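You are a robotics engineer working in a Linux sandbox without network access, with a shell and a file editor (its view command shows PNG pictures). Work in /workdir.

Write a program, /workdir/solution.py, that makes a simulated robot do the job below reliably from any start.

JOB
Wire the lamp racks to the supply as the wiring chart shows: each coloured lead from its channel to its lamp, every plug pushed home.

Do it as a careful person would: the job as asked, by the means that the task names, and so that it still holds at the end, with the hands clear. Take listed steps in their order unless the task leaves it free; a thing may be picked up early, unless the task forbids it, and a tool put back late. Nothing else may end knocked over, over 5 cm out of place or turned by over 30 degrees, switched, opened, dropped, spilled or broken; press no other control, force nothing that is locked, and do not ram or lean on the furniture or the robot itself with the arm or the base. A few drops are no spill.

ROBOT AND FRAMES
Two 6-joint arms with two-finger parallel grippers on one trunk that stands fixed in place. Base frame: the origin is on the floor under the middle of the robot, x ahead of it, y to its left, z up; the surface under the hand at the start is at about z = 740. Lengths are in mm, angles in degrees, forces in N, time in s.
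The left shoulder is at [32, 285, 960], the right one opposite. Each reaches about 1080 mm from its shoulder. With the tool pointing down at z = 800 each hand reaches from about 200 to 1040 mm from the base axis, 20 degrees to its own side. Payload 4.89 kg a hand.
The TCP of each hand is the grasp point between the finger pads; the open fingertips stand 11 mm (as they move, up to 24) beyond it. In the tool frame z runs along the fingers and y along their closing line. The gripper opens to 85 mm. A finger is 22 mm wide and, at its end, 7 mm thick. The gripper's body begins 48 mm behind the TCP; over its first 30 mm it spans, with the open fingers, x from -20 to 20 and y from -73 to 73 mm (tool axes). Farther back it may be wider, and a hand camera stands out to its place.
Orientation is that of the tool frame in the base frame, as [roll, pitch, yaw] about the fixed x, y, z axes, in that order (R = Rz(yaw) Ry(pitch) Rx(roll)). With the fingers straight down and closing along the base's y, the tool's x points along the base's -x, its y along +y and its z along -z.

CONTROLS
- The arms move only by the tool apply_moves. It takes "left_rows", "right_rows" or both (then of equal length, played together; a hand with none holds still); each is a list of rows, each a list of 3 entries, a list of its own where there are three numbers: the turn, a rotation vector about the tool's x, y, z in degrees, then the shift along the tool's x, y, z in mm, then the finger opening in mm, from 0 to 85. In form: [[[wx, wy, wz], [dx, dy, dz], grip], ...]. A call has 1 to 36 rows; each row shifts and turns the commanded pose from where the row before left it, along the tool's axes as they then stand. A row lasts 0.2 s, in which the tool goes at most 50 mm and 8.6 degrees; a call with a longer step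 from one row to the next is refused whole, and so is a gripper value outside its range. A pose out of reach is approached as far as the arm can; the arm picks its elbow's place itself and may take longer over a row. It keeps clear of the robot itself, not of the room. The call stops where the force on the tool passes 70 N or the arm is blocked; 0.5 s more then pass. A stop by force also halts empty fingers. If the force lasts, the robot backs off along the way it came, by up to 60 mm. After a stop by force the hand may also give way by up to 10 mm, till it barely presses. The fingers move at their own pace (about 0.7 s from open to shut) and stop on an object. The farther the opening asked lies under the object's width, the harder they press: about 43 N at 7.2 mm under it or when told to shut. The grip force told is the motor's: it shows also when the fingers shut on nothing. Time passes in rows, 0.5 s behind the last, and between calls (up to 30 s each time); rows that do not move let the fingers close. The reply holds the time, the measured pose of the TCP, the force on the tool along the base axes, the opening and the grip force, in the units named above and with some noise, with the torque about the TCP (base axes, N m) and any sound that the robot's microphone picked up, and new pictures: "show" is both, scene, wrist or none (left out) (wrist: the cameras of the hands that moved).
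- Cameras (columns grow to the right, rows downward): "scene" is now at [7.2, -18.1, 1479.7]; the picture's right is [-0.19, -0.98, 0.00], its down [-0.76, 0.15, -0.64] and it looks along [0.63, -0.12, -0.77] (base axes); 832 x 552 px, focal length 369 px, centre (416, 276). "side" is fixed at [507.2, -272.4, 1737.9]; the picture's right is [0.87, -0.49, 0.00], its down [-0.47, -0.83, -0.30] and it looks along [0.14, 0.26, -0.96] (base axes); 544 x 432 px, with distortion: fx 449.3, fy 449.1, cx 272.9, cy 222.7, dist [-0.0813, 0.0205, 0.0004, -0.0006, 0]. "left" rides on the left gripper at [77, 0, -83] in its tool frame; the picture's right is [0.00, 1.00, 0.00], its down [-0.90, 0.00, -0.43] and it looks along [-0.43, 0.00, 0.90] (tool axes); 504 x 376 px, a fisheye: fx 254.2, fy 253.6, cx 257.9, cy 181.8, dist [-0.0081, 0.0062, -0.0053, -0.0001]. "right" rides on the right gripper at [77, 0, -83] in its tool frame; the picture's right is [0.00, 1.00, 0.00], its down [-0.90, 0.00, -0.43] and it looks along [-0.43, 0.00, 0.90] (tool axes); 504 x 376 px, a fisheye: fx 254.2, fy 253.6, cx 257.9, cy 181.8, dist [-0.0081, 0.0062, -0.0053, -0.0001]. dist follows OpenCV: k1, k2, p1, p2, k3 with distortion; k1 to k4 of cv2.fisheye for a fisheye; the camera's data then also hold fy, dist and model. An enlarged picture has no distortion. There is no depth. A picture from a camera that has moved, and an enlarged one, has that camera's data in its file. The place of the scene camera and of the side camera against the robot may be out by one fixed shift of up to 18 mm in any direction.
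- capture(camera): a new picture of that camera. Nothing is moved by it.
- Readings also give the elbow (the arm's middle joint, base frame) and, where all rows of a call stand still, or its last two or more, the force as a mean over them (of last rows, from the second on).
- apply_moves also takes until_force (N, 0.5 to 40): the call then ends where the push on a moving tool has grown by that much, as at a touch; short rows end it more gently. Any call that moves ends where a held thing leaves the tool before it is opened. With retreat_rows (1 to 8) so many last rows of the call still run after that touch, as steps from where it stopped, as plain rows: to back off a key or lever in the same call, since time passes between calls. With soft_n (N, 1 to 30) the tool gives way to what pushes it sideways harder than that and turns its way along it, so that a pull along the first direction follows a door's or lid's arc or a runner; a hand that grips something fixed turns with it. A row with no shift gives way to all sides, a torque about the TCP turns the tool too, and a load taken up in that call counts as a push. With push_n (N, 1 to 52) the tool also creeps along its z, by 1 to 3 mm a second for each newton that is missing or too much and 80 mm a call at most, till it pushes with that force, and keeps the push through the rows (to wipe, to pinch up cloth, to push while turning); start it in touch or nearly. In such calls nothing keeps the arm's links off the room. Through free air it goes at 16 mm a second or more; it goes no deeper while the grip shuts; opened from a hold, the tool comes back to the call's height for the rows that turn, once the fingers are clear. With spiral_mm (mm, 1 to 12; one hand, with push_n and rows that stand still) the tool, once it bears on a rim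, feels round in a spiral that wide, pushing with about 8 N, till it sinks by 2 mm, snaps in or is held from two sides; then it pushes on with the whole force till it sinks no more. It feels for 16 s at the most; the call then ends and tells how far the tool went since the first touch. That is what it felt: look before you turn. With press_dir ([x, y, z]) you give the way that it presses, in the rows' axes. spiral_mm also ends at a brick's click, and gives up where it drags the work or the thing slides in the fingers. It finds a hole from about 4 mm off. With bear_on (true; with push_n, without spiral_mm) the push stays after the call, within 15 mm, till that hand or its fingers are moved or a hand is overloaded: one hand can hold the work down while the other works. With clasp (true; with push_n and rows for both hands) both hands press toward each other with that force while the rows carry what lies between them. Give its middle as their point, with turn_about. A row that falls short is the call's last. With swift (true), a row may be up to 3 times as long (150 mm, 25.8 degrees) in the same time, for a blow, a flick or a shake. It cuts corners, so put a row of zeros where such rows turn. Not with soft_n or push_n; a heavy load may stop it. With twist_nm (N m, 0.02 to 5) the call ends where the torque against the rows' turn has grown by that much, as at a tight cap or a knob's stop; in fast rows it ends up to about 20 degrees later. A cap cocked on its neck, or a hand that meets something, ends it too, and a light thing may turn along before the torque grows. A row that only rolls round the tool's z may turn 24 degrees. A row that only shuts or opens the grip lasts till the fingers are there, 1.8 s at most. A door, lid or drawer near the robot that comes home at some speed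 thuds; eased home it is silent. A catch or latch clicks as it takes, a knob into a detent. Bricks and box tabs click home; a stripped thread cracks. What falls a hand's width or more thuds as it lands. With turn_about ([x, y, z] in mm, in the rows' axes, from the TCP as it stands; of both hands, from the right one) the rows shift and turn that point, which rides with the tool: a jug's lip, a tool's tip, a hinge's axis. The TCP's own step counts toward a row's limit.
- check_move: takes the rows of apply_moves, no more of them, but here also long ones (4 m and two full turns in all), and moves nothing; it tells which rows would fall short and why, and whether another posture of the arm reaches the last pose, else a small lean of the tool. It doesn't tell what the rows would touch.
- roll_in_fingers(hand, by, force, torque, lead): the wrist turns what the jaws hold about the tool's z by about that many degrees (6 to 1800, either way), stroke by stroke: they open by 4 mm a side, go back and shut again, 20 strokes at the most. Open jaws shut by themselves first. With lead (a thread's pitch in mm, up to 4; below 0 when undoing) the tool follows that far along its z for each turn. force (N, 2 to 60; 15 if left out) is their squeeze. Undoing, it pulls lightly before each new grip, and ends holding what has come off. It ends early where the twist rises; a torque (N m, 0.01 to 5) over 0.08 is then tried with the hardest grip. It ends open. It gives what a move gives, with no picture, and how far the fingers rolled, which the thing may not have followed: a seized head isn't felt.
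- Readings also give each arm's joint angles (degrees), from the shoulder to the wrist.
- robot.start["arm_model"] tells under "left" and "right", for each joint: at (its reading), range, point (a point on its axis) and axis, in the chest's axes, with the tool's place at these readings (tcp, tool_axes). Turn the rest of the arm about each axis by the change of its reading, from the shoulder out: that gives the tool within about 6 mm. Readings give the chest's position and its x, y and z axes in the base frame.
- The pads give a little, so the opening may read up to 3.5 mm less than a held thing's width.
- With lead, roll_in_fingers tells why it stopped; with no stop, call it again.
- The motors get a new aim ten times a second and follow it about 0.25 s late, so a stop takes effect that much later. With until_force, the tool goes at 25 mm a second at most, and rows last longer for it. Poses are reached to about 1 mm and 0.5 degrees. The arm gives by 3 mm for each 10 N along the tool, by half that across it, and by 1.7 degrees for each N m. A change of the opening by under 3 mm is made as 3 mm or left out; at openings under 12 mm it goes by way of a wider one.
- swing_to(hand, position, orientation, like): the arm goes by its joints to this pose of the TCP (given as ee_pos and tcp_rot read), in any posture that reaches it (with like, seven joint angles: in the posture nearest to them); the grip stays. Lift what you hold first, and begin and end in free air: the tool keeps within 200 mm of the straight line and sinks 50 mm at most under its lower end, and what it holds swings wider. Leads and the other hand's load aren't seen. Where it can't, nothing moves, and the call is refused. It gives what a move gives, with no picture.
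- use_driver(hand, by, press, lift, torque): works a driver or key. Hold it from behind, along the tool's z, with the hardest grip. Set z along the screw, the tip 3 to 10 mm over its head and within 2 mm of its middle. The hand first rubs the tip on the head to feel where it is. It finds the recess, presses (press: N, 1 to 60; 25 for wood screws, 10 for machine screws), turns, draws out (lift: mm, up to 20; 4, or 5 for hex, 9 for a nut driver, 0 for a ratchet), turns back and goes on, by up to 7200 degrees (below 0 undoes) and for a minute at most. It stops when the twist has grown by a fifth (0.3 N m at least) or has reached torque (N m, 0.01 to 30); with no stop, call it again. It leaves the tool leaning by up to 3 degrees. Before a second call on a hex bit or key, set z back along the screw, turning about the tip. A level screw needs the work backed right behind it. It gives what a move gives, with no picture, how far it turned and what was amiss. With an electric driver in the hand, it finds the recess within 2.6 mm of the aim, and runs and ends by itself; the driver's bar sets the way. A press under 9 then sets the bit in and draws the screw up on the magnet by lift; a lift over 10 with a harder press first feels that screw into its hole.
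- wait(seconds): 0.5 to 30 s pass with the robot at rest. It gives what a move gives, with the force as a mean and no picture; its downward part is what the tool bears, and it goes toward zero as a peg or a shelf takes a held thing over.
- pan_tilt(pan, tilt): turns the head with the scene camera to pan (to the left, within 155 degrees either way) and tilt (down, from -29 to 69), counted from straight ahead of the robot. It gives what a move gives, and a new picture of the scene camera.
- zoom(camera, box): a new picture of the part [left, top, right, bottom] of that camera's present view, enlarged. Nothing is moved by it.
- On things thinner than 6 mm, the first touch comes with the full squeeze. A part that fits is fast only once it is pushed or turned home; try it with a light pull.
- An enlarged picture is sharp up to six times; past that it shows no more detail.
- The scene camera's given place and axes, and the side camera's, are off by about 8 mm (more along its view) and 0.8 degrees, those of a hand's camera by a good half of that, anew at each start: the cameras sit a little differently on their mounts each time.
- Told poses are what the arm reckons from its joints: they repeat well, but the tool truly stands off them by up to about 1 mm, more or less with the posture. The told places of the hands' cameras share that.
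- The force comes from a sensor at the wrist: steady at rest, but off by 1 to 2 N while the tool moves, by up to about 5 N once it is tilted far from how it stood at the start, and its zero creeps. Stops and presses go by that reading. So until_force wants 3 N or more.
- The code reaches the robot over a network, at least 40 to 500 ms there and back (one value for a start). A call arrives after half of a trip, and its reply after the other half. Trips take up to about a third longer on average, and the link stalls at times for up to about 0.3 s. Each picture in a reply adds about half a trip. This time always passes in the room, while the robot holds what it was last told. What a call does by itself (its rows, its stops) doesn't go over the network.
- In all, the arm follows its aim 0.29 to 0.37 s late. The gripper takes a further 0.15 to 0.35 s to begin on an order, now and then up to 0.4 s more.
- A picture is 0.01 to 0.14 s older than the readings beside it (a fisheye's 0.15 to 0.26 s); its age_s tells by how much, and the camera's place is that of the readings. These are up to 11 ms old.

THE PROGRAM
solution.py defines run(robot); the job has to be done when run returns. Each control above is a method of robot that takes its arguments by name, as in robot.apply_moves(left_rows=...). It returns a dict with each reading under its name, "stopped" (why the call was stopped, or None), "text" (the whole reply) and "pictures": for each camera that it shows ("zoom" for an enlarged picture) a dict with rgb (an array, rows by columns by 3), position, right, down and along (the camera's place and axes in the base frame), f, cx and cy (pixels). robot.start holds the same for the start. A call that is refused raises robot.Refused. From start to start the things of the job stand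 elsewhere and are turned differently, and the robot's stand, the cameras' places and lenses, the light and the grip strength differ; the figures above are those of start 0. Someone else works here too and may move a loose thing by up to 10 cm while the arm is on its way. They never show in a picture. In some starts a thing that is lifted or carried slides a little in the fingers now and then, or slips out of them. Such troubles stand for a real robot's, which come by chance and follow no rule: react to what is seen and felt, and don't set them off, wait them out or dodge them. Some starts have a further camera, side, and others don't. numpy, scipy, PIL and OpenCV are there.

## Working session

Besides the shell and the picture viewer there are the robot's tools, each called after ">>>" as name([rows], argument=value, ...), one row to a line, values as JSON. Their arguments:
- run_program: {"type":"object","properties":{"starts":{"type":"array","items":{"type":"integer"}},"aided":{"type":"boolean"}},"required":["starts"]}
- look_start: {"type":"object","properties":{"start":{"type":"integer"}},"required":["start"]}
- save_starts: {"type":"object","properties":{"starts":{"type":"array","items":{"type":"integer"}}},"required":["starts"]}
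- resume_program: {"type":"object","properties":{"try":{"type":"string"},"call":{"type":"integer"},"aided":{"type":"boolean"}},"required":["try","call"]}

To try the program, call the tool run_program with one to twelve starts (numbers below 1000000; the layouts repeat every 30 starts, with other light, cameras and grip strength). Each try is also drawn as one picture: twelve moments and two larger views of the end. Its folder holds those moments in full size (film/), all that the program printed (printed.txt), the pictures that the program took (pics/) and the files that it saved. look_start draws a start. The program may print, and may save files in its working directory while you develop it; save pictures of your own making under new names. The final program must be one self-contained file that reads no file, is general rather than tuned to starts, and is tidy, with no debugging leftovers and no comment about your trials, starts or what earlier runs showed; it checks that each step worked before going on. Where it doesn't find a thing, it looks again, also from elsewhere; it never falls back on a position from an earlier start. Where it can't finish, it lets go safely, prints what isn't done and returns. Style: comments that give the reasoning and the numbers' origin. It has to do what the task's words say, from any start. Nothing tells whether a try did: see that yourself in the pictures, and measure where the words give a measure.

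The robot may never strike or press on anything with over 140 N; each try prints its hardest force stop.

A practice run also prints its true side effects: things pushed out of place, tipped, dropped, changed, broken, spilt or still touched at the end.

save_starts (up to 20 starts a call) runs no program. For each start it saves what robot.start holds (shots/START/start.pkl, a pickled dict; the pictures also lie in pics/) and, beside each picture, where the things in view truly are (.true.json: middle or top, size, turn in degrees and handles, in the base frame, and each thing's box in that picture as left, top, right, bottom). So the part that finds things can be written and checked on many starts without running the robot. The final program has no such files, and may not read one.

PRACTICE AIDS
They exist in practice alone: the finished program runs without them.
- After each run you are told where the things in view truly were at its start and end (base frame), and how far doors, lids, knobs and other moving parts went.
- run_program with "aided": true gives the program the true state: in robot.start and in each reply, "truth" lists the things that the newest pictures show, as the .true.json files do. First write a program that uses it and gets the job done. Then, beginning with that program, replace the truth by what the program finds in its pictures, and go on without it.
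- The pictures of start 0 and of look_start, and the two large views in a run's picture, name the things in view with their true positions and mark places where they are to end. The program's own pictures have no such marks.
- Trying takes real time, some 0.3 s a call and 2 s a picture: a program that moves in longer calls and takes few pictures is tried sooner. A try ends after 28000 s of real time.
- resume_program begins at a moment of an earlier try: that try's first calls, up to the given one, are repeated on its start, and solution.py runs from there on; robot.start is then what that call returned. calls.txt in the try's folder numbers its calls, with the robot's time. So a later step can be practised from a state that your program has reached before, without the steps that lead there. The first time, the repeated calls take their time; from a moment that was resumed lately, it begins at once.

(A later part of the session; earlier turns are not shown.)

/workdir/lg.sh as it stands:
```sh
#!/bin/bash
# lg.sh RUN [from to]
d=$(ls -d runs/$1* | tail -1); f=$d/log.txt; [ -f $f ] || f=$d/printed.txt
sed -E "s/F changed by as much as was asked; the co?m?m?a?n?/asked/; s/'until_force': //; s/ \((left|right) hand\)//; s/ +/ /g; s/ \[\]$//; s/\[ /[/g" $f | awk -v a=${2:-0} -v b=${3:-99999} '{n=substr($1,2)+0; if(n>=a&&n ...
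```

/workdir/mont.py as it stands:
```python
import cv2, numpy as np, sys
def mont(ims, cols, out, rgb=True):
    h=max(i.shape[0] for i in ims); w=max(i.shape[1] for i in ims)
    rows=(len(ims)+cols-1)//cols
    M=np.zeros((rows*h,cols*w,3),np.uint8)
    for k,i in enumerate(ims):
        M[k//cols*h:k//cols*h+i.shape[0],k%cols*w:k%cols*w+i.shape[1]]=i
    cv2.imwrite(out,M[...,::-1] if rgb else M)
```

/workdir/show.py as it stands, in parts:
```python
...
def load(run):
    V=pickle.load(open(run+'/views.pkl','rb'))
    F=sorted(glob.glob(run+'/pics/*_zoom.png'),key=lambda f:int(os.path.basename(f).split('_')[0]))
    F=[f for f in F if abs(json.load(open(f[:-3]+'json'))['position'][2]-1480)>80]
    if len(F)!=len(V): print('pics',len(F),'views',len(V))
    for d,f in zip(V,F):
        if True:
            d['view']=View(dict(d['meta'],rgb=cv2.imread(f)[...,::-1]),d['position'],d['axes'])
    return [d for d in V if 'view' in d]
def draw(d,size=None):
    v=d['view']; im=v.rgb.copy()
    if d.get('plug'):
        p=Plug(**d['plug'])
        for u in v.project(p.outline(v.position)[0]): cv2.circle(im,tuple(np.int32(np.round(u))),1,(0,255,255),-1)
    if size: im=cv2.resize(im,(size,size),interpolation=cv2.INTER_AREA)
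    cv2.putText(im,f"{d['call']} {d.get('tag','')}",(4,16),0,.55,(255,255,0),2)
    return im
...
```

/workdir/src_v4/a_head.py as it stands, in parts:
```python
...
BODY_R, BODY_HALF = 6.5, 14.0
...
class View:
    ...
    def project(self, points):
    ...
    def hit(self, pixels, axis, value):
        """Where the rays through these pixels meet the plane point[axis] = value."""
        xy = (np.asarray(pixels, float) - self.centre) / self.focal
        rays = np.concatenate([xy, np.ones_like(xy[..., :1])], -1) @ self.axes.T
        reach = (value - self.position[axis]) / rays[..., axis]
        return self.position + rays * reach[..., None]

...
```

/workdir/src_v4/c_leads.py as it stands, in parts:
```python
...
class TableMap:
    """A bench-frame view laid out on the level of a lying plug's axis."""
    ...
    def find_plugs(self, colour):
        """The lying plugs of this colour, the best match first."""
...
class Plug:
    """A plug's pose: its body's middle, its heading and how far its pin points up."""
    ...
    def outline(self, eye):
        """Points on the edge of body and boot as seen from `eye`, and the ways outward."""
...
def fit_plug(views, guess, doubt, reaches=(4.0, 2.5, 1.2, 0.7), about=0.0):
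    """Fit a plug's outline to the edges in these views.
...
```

>>> resume_program(try="025_start73", call=27)

```text
start 73: the program ran to its end; ended at 2079 s after 866 calls; force stops 0; side effects: none; picture: runs/029_start73/film.png
truly, at the start (base frame, mm): red lead middle [657.0, 81.0, 743.0]; red plug middle [734.0, 165.0, 746.0], turned -62.0 degrees; red plug middle [768.0, 121.0, 746.0], turned -57.0 degrees; yellow lead middle [633.0, 241.0, 743.0]; yellow plug middle [741.0, 285.0, 746.0], turned -82.0 degrees; yellow plug middle [748.0, 229.0, 746.0], turned -82.0 degrees; blue lead middle [666.0, 32.0, 745.0]; blue plug middle [787.0, 26.0, 746.0], turned -100.0 degrees; blue plug middle [764.0, -9.0, 746.0], turned -98.0 degrees; green lead middle [650.0, -226.0, 743.0]; green plug middle [749.0, -165.0, 746.0], turned -73.0 degrees; green plug middle [764.0, -219.0, 747.0], turned -72.0 degrees; white lead middle [724.0, -83.0, 743.0]; white plug middle [840.0, -87.0, 746.0], turned -106.0 degrees; white plug middle [824.0, -141.0, 746.0], turned -106.0 degrees; black lead middle [722.0, -246.0, 744.0]
truly, at the end (base frame, mm): red lead middle [766.0, 189.0, 765.0]; red plug middle [866.0, 285.0, 788.0], turned -90.0 degrees; red plug middle [866.0, 90.0, 788.0], turned -92.0 degrees; yellow lead middle [759.0, 105.0, 766.0]; yellow plug middle [866.0, 175.0, 788.0], turned -90.0 degrees; yellow plug middle [866.0, 46.0, 788.0], turned -90.0 degrees; blue lead middle [779.0, 112.0, 768.0]; blue plug middle [866.0, 229.0, 787.0], turned -88.0 degrees; blue plug middle [866.0, 3.0, 788.0], turned -92.0 degrees; green lead middle [775.0, -141.0, 760.0]; green plug middle [866.0, -42.0, 788.0], turned -89.0 degrees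; green plug middle [866.0, -215.0, 788.0], turned -90.0 degrees; white lead middle [776.0, -196.0, 767.0]; white plug middle [866.0, -86.0, 788.0], turned -90.0 degrees; white plug middle [866.0, -325.0, 787.0], turned -89.0 degrees; black lead middle [761.0, -197.0, 765.0]
[]
```

```bash
cd /workdir && python3 sm.py 029; grep DROP runs/029*/log.txt
```

```text
029_start73 [893|2078s] sq (25.1, 26.2) []
    yel2@33:S gre4@53:+ greD@72:r-P whiF@105:+ whi5@124:+ yel2@147:T redA@164:+ red1@184:-P bluB@214:+ blu3@234:S blu3@250:T blu3@263:-P yel2@293:S yel2@314:+ yelC@334:S yelC@351:S yelC@369:S yelC@385:TSK bla6@405: bla6@415: blaE@425:Th bla6@439: blaE@449:TfK blaE@468:+ bla6@491: yelC@504:rS yelC@532:TffK yelC@557:a+ bla6@581: bla6@589: bla6@597: bla6@607: bla6@617: bla6@627: bla6@639: bla6@651: bla6@663: bla6@677:?? bla6@691:?? bla6@701:?TfK bla6@724:T bla6@736:T bla6@749:T bla6@764:rag bla6@780:T bla6@793:S bla6@810:TffKu bla6@828:T bla6@841:r+pp
    gaps first 5:1.0 F:1.0 | last 5:0.5 D:0.6 F:0.5 | n 23
[46|85s] DROP left the tool [-139.9  248.5   51.1] 0.0
[246|592s] DROP left the tool [-115.3   28.7   66.3] 0.0
[307|746s] DROP left the tool [-107.4  103.3   94.1] 0.0
[347|843s] DROP left the tool [-99.7 217.   94.6] 0.0
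[365|886s] DROP left the tool [-47.3 194.5  69.4] 0.0
[381|921s] DROP left the tool [-69.3 199.1  81.8] 0.0
[396|954s] DROP left the tool [-112.8  192.1   27.1] 7.3
[518|1250s] DROP left the tool [-98.5 211.3  95.4] 0.0
[806|1848s] DROP left the tool [ -75.7 -139.4   94.7] 0.0
```

```bash
cd /workdir && W=150 ./lg.sh 029_start73 400 425 | grep -v "check \|touch\|down\|before"; W=150 ./lg.sh 029_start73 575 725 | grep -v "check \|touch\|down\|before\|=====" | head -70; python3 - <<'EOF'
import sys; sys.argv=['x']
exec(open('show.py').read().split("if __name__")[0])
V=load('runs/029_start73')
V=[d for d in V if d.get('tag') in('over','close') and d['hand']=='right' and (400<=d['call']<=412 or 575<=d['call']<=587 or 690<=d['call']<=770)]
print([d['call'] for d in V])
W=load('runs/028_start75')
W=[d for d in W if d.get('tag') in('over','close') and (195<=d['call']<=204 or 226<=d['call']<=236)]
mont([draw(d,300) for d in V[:18]+W[:6]],6,'v/a.png')
EOF
```

```text
[405|980s] option black 6 [-10.5 -270.2] 94 0.77 None 410
[405|980s] option black E [-62.5 -339.8] -62 0.98 None 610
[405|980s] ===== black 6
[407|984s] close [-12.1 -274.8 6.5] -69.21 [0.97, 0.66]
[407|984s] grips [] tows [] tries 0
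[409|986s] close [-12. -275. 6.5] -69.16 [0.84, 0.71]
[409|986s] grips [] tows [] tries 0
[415|1001s] option black 6 [-10.8 -273.8] 96 0.76 None 561
[415|1001s] option black E [-62.5 -339. ] -62 0.98 None 611
[415|1001s] ===== black 6
[417|1005s] close [-12. -274.8 6.5] -69.39 [0.87, 0.66]
[417|1005s] grips [] tows [] tries 1
[419|1008s] close [-12.1 -274.1 6.5] -69.26 [0.89, 0.71]
[419|1008s] grips [] tows [] tries 1
[425|1023s] option black 6 [-10.8 -273.5] 96 0.76 None 711
[425|1023s] option black E [-62.5 -339.2] -62 0.98 None 611
[425|1023s] ===== black E
[577|1402s] move l [-454.3 538.6 275.5] aim [-451.9 539.5 280. ] F [0.2 0.1 -0.6] op 19.9 ASTRAY {}
[579|1406s] option black 6 [-10.8 -285. ] 96 0.8 None 311
[581|1408s] option black 6 [-14.2 -281.2] -62 0.71 None 314
[583|1412s] close [-14.3 -278.6 6.5] -61.23 [0.71, 0.63]
[583|1412s] grips [] tows [] tries 4
[585|1414s] close [-16.4 -275.4 6.4] -63.62 [0.95, 0.63]
[585|1414s] grips [] tows [] tries 4
[587|1419s] option black 6 [-10.8 -284.2] 96 0.82 None 461
[589|1421s] option black 6 [-15.2 -280. ] -64 0.69 None 465
[591|1425s] close [-15. -277.7 6.5] -62.28 [0.84, 0.63]
[591|1425s] grips [] tows [] tries 5
[593|1427s] close [-15. -276.7 6.5] -61.94 [0.87, 0.61]
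[593|1427s] grips [] tows [] tries 5
[595|1432s] option black 6 [-10.8 -284. ] 96 0.81 None 611
[597|1434s] option black 6 [-14.2 -281. ] -62 0.71 None 614
[599|1438s] close [-14.9 -277.7 6.5] -62.22 [0.84, 0.63]
[599|1438s] grips [] tows [] tries 6
[601|1440s] close [-15.8 -275.9 6.5] -62.3 [0.92, 0.63]
[601|1440s] grips [] tows [] tries 6
[603|1445s] option black 6 [-10.8 -284.2] 96 0.82 None 761
[605|1447s] option black 6 [-14.2 -281. ] -62 0.71 None 764
[607|1450s] option black 6 [-17. -268.2] -58 0.71 None 767
[609|1455s] close [-14.5 -278.3 6.5] -61.42 [0.74, 0.63]
[609|1455s] grips [] tows [] tries 7
[611|1457s] close [-16.4 -275.5 6.5] -63.47 [0.84, 0.63]
[611|1457s] grips [] tows [] tries 7
[613|1461s] option black 6 [-10.8 -284.2] 96 0.79 None 911
[615|1464s] option black 6 [-14.2 -281. ] -62 0.71 None 914
[617|1467s] option black 6 [-17. -267.5] -58 0.71 None 917
[619|1471s] close [-14.5 -278.3 6.5] -61.78 [0.79, 0.66]
[619|1471s] grips [] tows [] tries 8
[621|1473s] close [-14.9 -276.9 6.5] -62.0 [0.87, 0.63]
[621|1473s] grips [] tows [] tries 8
[623|1477s] option black 6 [-10.8 -285. ] 96 0.81 None 1061
[625|1480s] option black 6 [-14.2 -281. ] -62 0.71 None 1064
[627|1483s] option black 6 [-10.8 -267. ] -98 0.71 None 1061
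[629|1487s] close [-15. -277.3 6.5] -62.38 [0.84, 0.63]
[629|1487s] grips [] tows [] tries 9
[631|1489s] close [-16.1 -275.7 6.5] -63.39 [0.89, 0.63]
[631|1489s] grips [] tows [] tries 9
[633|1493s] option black 6 [-10.8 -285. ] 96 0.82 None 1211
[635|1496s] option black 6 [-14.2 -281. ] -62 0.71 None 1214
[637|1499s] option black 6 [-10.8 -267. ] -98 0.71 None 1211
[639|1502s] option black 6 [-11. -282.8] 98 0.8 None 1211
[641|1506s] close [-14.9 -278. 6.5] -61.88 [0.84, 0.63]
[641|1506s] grips [] tows [] tries 10
[643|1508s] close [-16.3 -275.4 6.5] -63.51 [0.84, 0.68]
[643|1508s] grips [] tows [] tries 10
[645|1512s] option black 6 [-10.8 -284.2] 96 0.82 None 1361
[647|1515s] option black 6 [-14.2 -281.8] -62 0.71 None 1364
[649|1518s] option black 6 [-10.8 -267. ] -98 0.71 None 1361
[651|1520s] option black 6 [-11. -282.5] 98 0.8 None 1361
[653|1525s] close [-14.7 -278. 6.5] -62.08 [0.84, 0.63]
[653|1525s] grips [] tows [] tries 11
[655|1527s] close [-16.3 -275.7 6.5] -63.29 [0.82, 0.58]
[655|1527s] grips [] tows [] tries 11
[657|1531s] option black 6 [-10.8 -284.8] 96 0.8 None 1511
[659|1534s] option black 6 [-14.2 -280.2] -64 0.71 None 1514
[661|1536s] option black 6 [-17. -266.8] -56 0.71 None 1517
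[663|1539s] option black 6 [-11. -282.8] 98 0.77 None 1511
[665|1543s] close [-14.9 -277.8 6.5] -62.1 [0.84, 0.66]
[665|1543s] grips [] tows [] tries 12
[667|1545s] close [-16.2 -275.4 6.5] -63.75 [0.92, 0.63]
[667|1545s] grips [] tows [] tries 12
[669|1550s] option black 6 [-10.8 -283.8] 96 0.8 None 1661
[671|1552s] option black 6 [-14.2 -281.2] -62 0.71 None 1664
[673|1555s] option black 6 [-11. -266.8] -98 0.71 None 1661
[675|1558s] option black 6 [-12.2 -280. ] 104 0.79 None 1662
[677|1561s] option black 6 [-46. -123.8] -144 0.7 None -254
[679|1565s] close
pics 217 views 216
[405, 407, 409, 579, 581, 583, 585, 587, 691, 693, 695, 697, 699, 701, 703, 705, 718, 720, 722, 724, 726, 736, 738, 749, 751, 762, 764, 766]
pics 115 views 114
```

View /workdir/v/a.png

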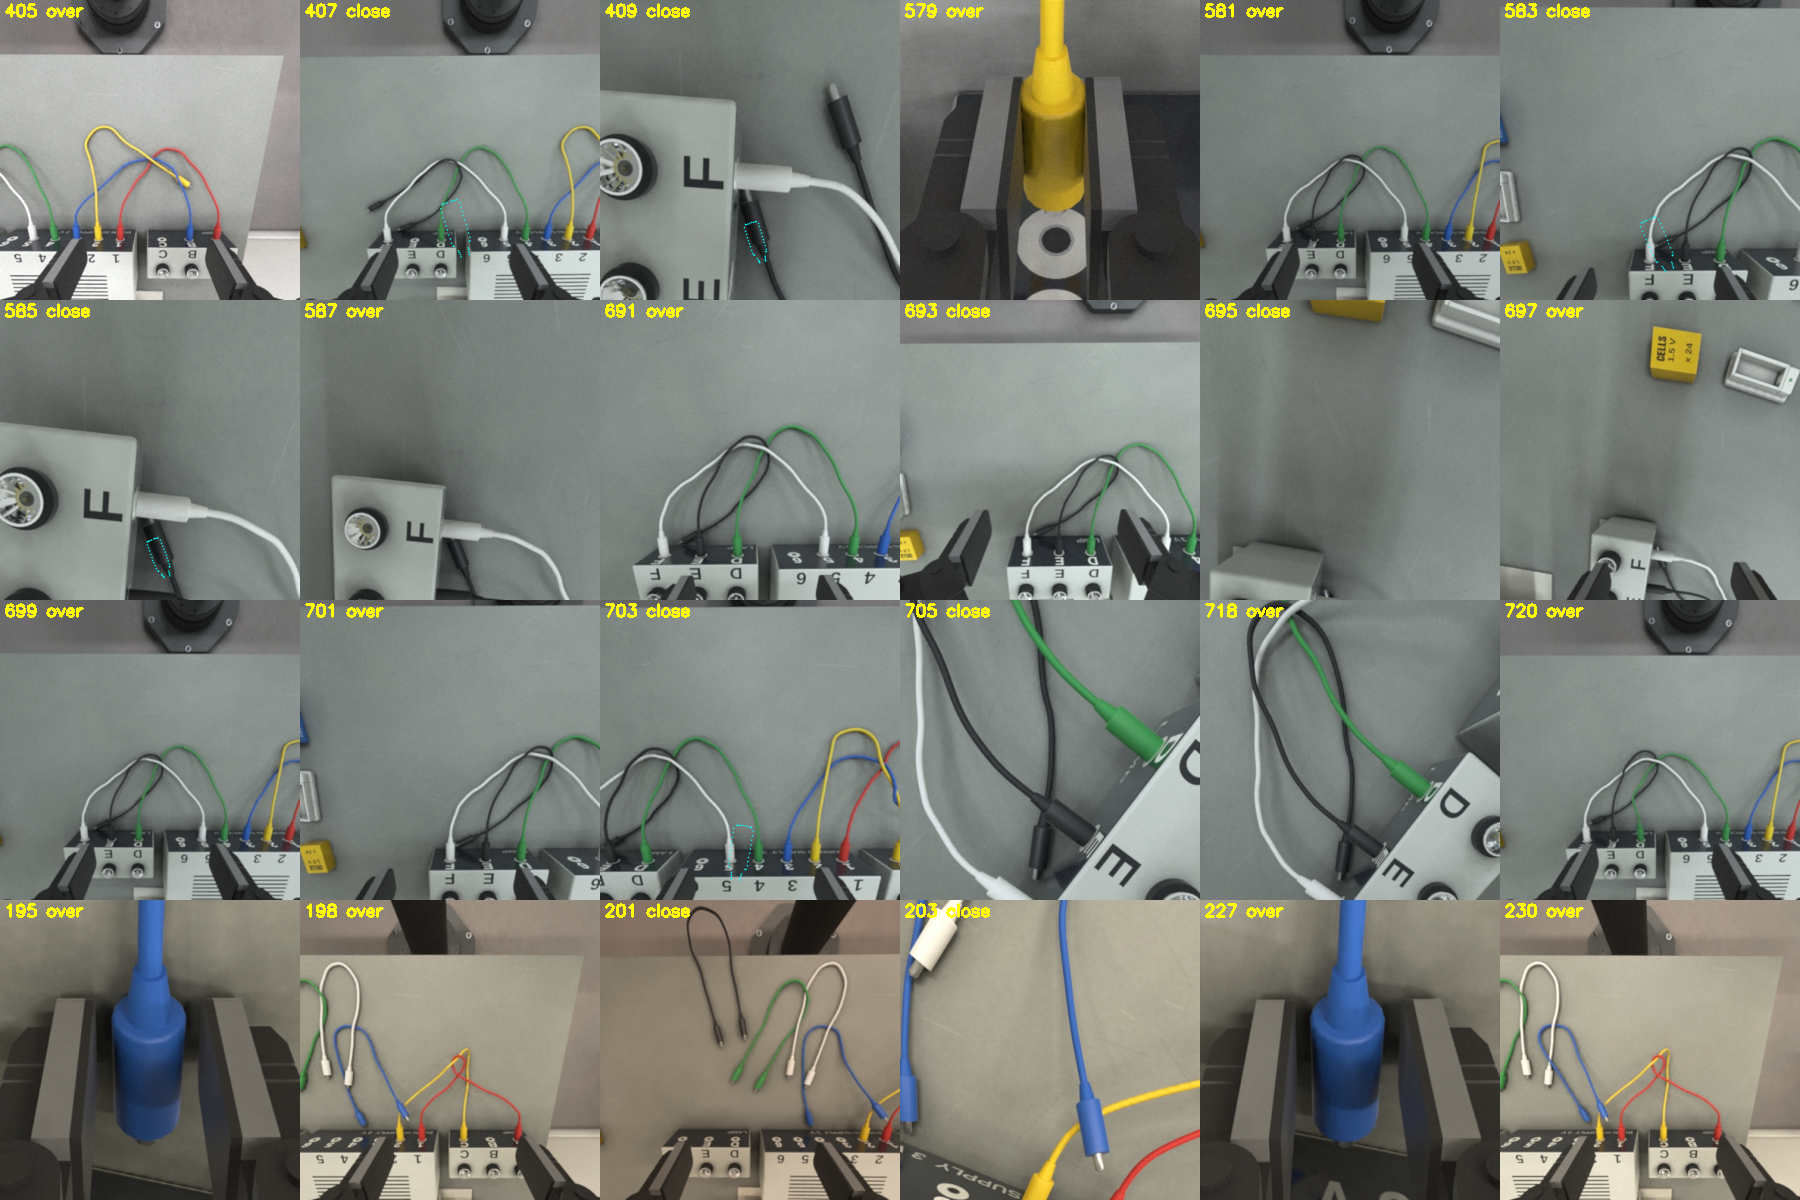

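```bash
cd /workdir && python3 - <<'EOF'
s=open('show.py').read()
s=s.replace("    if len(F)!=len(V): print","    if len(F)==len(V)+1: F=F[1:]\n    if len(F)!=len(V): print")
open('show.py','w').write(s)
EOF
grep -A12 "^\[198|" runs/028_start75/log.txt | head -20 | cut -c1-150; grep -A3 "===== blue B" runs/028_start75/log.txt | cut -c1-120 | head -30; grep "option blue B" runs/028_start75/log.txt | cut -c1-100 | head -20
cat > t17.py <<'EOF'
import sys; sys.argv=['x']
exec(open('show.py').read().split("if __name__")[0])
np.set_printoptions(precision=1,suppress=True)
V=load('runs/028_start75'); out=[]
for d in V:
    if d.get('tag')=='close' and not d.get('plug'):
        v=d['view']; c=v.hit(v.centre,2,BODY_R)
        t=TableMap(v,(c[0]-90,c[0]+90),(c[1]-90,c[1]+90),0.5,{})
        ps=t.find_plugs('blue'); print(d['call'],d['hand'],v.position,[(p.point[:2],round(p.yaw),round(p.score,2)) for p in ps])
        im=draw(d)
        for p in ps:
            for h in (6.5,20,35,50):
                for pitch in (0,20):
                    q=v.hit(v.project(p.point),2,h)
                    f=fit_plug([v],Plug('blue',q,p.yaw,pitch),(4,4,8,6,15),(2.5,1.2,0.7))
                    print('   ',h,pitch,f.point,round(f.yaw),round(f.pitch),round(f.score,2))
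            for u in v.project(p.outline(v.position)[0]): cv2.circle(im,tuple(np.int32(np.round(u))),1,(0,255,255),-1)
        out.append(cv2.resize(im,(400,400)))
        if len(out)==4: break
mont(out,4,'v/a.png')
EOF
python3 t17.py
```

```text
[198|462s]   option green 4 [-112.2 -144.2] -28 0.94 (0, 12, 0) 304
[198|462s]   option green D [-129.5 -192.5] -28 0.94 (0, 12, 0) 439
[198|462s]   option white 5 [-121.2  -42.2] -14 1.0 (20, 12, -25) 845
[198|462s]   option white F [-142.   -83.5] -4 1.0 (0, 12, 0) 577
[198|462s]   option black 6 [-217.  -180.8] 10 0.95 (0, 12, 0) 496
[198|462s]   option black E [-204.2 -227.8] 14 0.99 (0, 12, 0) 592
[198|462s] ===== blue B
[201|470s] close
[203|472s] close
[205|474s]   option blue B [-49.   62.8] 24 0.86 (25, 22, -25) 280
[205|474s]   option blue 3 [-30.5 -32.2] 18 0.81 (0, 12, 0) 230
[208|481s]   option green 4 [-111.8 -144. ] -28 0.93 (0, 12, 0) 304
[208|481s]   option green D [-128.8 -192.8] -28 0.93 (0, 12, 0) 439
[208|481s]   option white 5 [-120.8  -42. ] -16 1.0 (20, 12, -25) 843
[208|481s]   option white F [-141.8  -82.8] -4 1.0 (0, 12, 0) 577
[208|481s]   option black 6 [-216.  -180.2] 10 0.95 (0, 12, 0) 496
[208|481s]   option black E [-203.8 -227. ] 14 0.99 (0, 12, 0) 590
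[208|481s] ===== blue 3
[211|488s] close [-29.6 -31.6   6.4] 18.43 [1.0, 0.68]
[177|413s] ===== blue B
[180|421s] close [-43.2  26.9   6.4] 21.1 [1.0, 0.68]
[180|421s] grips [(0, 12, 0), (6, 12, -15), (10, 12, -25), (10, 22, 0)] tows [4, 7, 8] tries 0
[184|430s]    move l [-52.   24.   25.7] aim [-50.7  24.   21.3] F [ 0.1 -0.9  0.9] op 19.6 ASTRAY {'until_force': 3} st
--
[198|462s] ===== blue B
[201|470s] close
[203|472s] close
[205|474s]   option blue B [-49.   62.8] 24 0.86 (25, 22, -25) 280
--
[230|533s] ===== blue B
[233|540s] close
[235|542s] close
[237|545s]   option blue B [-50.  63.] 20 0.86 (25, 22, -25) 438
--
[343|810s] ===== blue B
[346|817s] close
[348|819s] close
[350|822s]   option blue B [-49.5  62.5] 20 0.86 (24, 22, -25) 574
--
[386|910s] ===== blue B
[389|917s] close
[391|919s] close
[393|922s]   option blue B [-49.2  63. ] 20 0.87 (25, 22, -25) 725
--
[512|1220s] ===== blue B
[514|1224s] close [-122.6   86.5    6.4] 84.55 [1.0, 0.68]
[514|1224s] grips [(0, 12, 0), (6, 12, -15), (6, 12, 15), (10, 12, -25)] tows [0, 4, 4] tries 0
[518|1234s]    move l [-123.2   78.9   25.9] aim [-123.3   78.5   21.3] F [-0.3 -0.2  0.9] op 20.0 ASTRAY {'until_force'
[30|46s]   option blue B [-44.2  26.8] 22 0.9 (0, 12, 0) 445
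[50|92s]   option blue B [-44.2  26.8] 20 0.9 (0, 12, 0) 444
[67|135s]   option blue B [-43.5  26.8] 20 0.9 (0, 12, 0) 444
[90|196s]   option blue B [-43.5  26.8] 20 0.9 (0, 12, 0) 445
[109|245s]   option blue B [-43.5  26.8] 20 0.91 (0, 12, 0) 445
[132|303s]   option blue B [-43.5  26.2] 20 0.9 (0, 12, 0) 444
[145|337s]   option blue B [-44.2  26.8] 20 0.91 (0, 12, 0) 445
[174|407s]   option blue B [-44.2  26.8] 22 0.91 (0, 12, 0) 33
[195|456s]   option blue B [-49.2  63.2] 24 0.86 (25, 22, -25) 132
[205|474s]   option blue B [-49.   62.8] 24 0.86 (25, 22, -25) 280
[227|526s]   option blue B [-49.  63.] 20 0.86 (26, 22, -25) 292
[237|545s]   option blue B [-50.  63.] 20 0.86 (25, 22, -25) 438
[279|650s]   option blue B [-49.   63.2] 20 0.87 (25, 22, -25) 427
[321|759s]   option blue B [-49.  63.] 20 0.86 (25, 22, -25) 425
[340|804s]   option blue B [-49.5  62.5] 20 0.86 (25, 22, -25) 425
[350|822s]   option blue B [-49.5  62.5] 20 0.86 (24, 22, -25) 574
[364|856s]   option blue B [-49.5  62.5] 20 0.86 (25, 22, -25) 576
[383|904s]   option blue B [-49.2  63. ] 20 0.86 (25, 22, -25) 575
[393|922s]   option blue B [-49.2  63. ] 20 0.87 (25, 22, -25) 725
[485|1158s]   option blue B [-120.2   86.2] 80 0.98 (13, 12, -25) 149
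201 left [-82.6  48.5 225.7] [(array([-62.4,  85.6]), 36, 0.93)]
    6.5 0 [-65.3  79.8  43.8] 36 7 0.97
    6.5 20 [-65.2  79.7  44.7] 35 21 1.0
    20 0 [-65.2  79.6  46. ] 35 18 1.0
    20 20 [-65.3  79.6  45.2] 35 19 1.0
    35 0 [-65.3  79.4  47.1] 35 17 1.0
    35 20 [-65.3  79.4  46.6] 35 18 1.0
    50 0 [-65.3  79.3  48.1] 35 14 1.0
    50 20 [-65.3  79.3  47.8] 35 16 1.0
203 left [-96.7  42.3 255.6] [(array([-59.2,  86.2]), 36, 0.94)]
    6.5 0 [-64.   80.7  38.2] 36 -2 0.95
    6.5 20 [-64.3  80.3  41.4] 34 25 1.0
    20 0 [-64.5  79.9  43.8] 35 10 1.0
    20 20 [-64.6  79.9  43.7] 34 23 1.0
    35 0 [-64.8  79.6  45.7] 35 12 1.0
    35 20 [-64.8  79.7  45.2] 34 23 1.0
    50 0 [-65.   79.3  47.5] 35 13 1.0
    50 20 [-65.   79.4  47.1] 34 21 1.0
233 left [-82.2  51.8 227.5] [(array([-37.9,  23.1]), 24, 1.0), (array([-59.2,  86.4]), 30, 0.9)]
    6.5 0 [-37.   22.9   3.6] 24 -5 1.0
    6.5 20 [-37.3  23.2   5.5] 29 20 1.0
    20 0 [-37.3  23.1   5.1] 24 -3 1.0
    20 20 [-37.6  23.3   6.9] 29 19 1.0
    35 0 [-37.8  23.3   7.2] 25 0 1.0
    35 20 [-37.9  23.6   8.7] 28 17 1.0
    50 0 [-39.3  24.3  14. ] 27 7 0.87
    50 20 [-38.4  24.   11.8] 28 13 1.0
    6.5 0 [-64.4  79.7  44.8] 29 6 1.0
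    6.5 20 [-64.5  79.7  44.9] 28 20 1.0
    20 0 [-64.3  79.6  46.3] 28 9 1.0
    20 20 [-64.2  79.7  46.4] 28 11 1.0
    35 0 [-64.6  79.4  47.6] 28 10 1.0
    35 20 [-64.5  79.4  48. ] 28 12 1.0
    50 0 [-64.6  79.2  48.8] 28 12 1.0
    50 20 [-64.6  79.3  48.4] 28 16 1.0
235 left [-96.1  46.4 257.9] [(array([-36.8,  23.6]), 24, 1.0), (array([-58.6,  85.6]), 28, 0.95)]
    6.5 0 [-36.6  22.9   1.9] 24 -3 1.0
    6.5 20 [-37.   23.1   3.7] 29 23 1.0
    20 0 [-37.1  23.1   3.8] 24 -2 1.0
    20 20 [-37.4  23.3   5.8] 29 22 1.0
    35 0 [-37.9  23.4   7. ] 25 1 1.0
    35 20 [-38.   23.5   8.5] 28 20 1.0
    50 0 [-39.4  24.1  14. ] 26 7 1.0
    50 20 [-38.9  24.   12.7] 28 15 1.0
    6.5 0 [-63.5  80.3  40.1] 29 -2 1.0
    6.5 20 [-63.7  80.1  42.6] 27 23 1.0
    20 0 [-63.9  80.   42.6] 28 2 1.0
    20 20 [-63.9  79.8  44.5] 27 22 1.0
    35 0 [-64.3  79.4  46.7] 28 10 1.0
    35 20 [-64.2  79.5  46.5] 27 21 1.0
    50 0 [-64.4  79.2  48.2] 28 11 1.0
    50 20 [-64.4  79.3  47.9] 27 20 1.0
```

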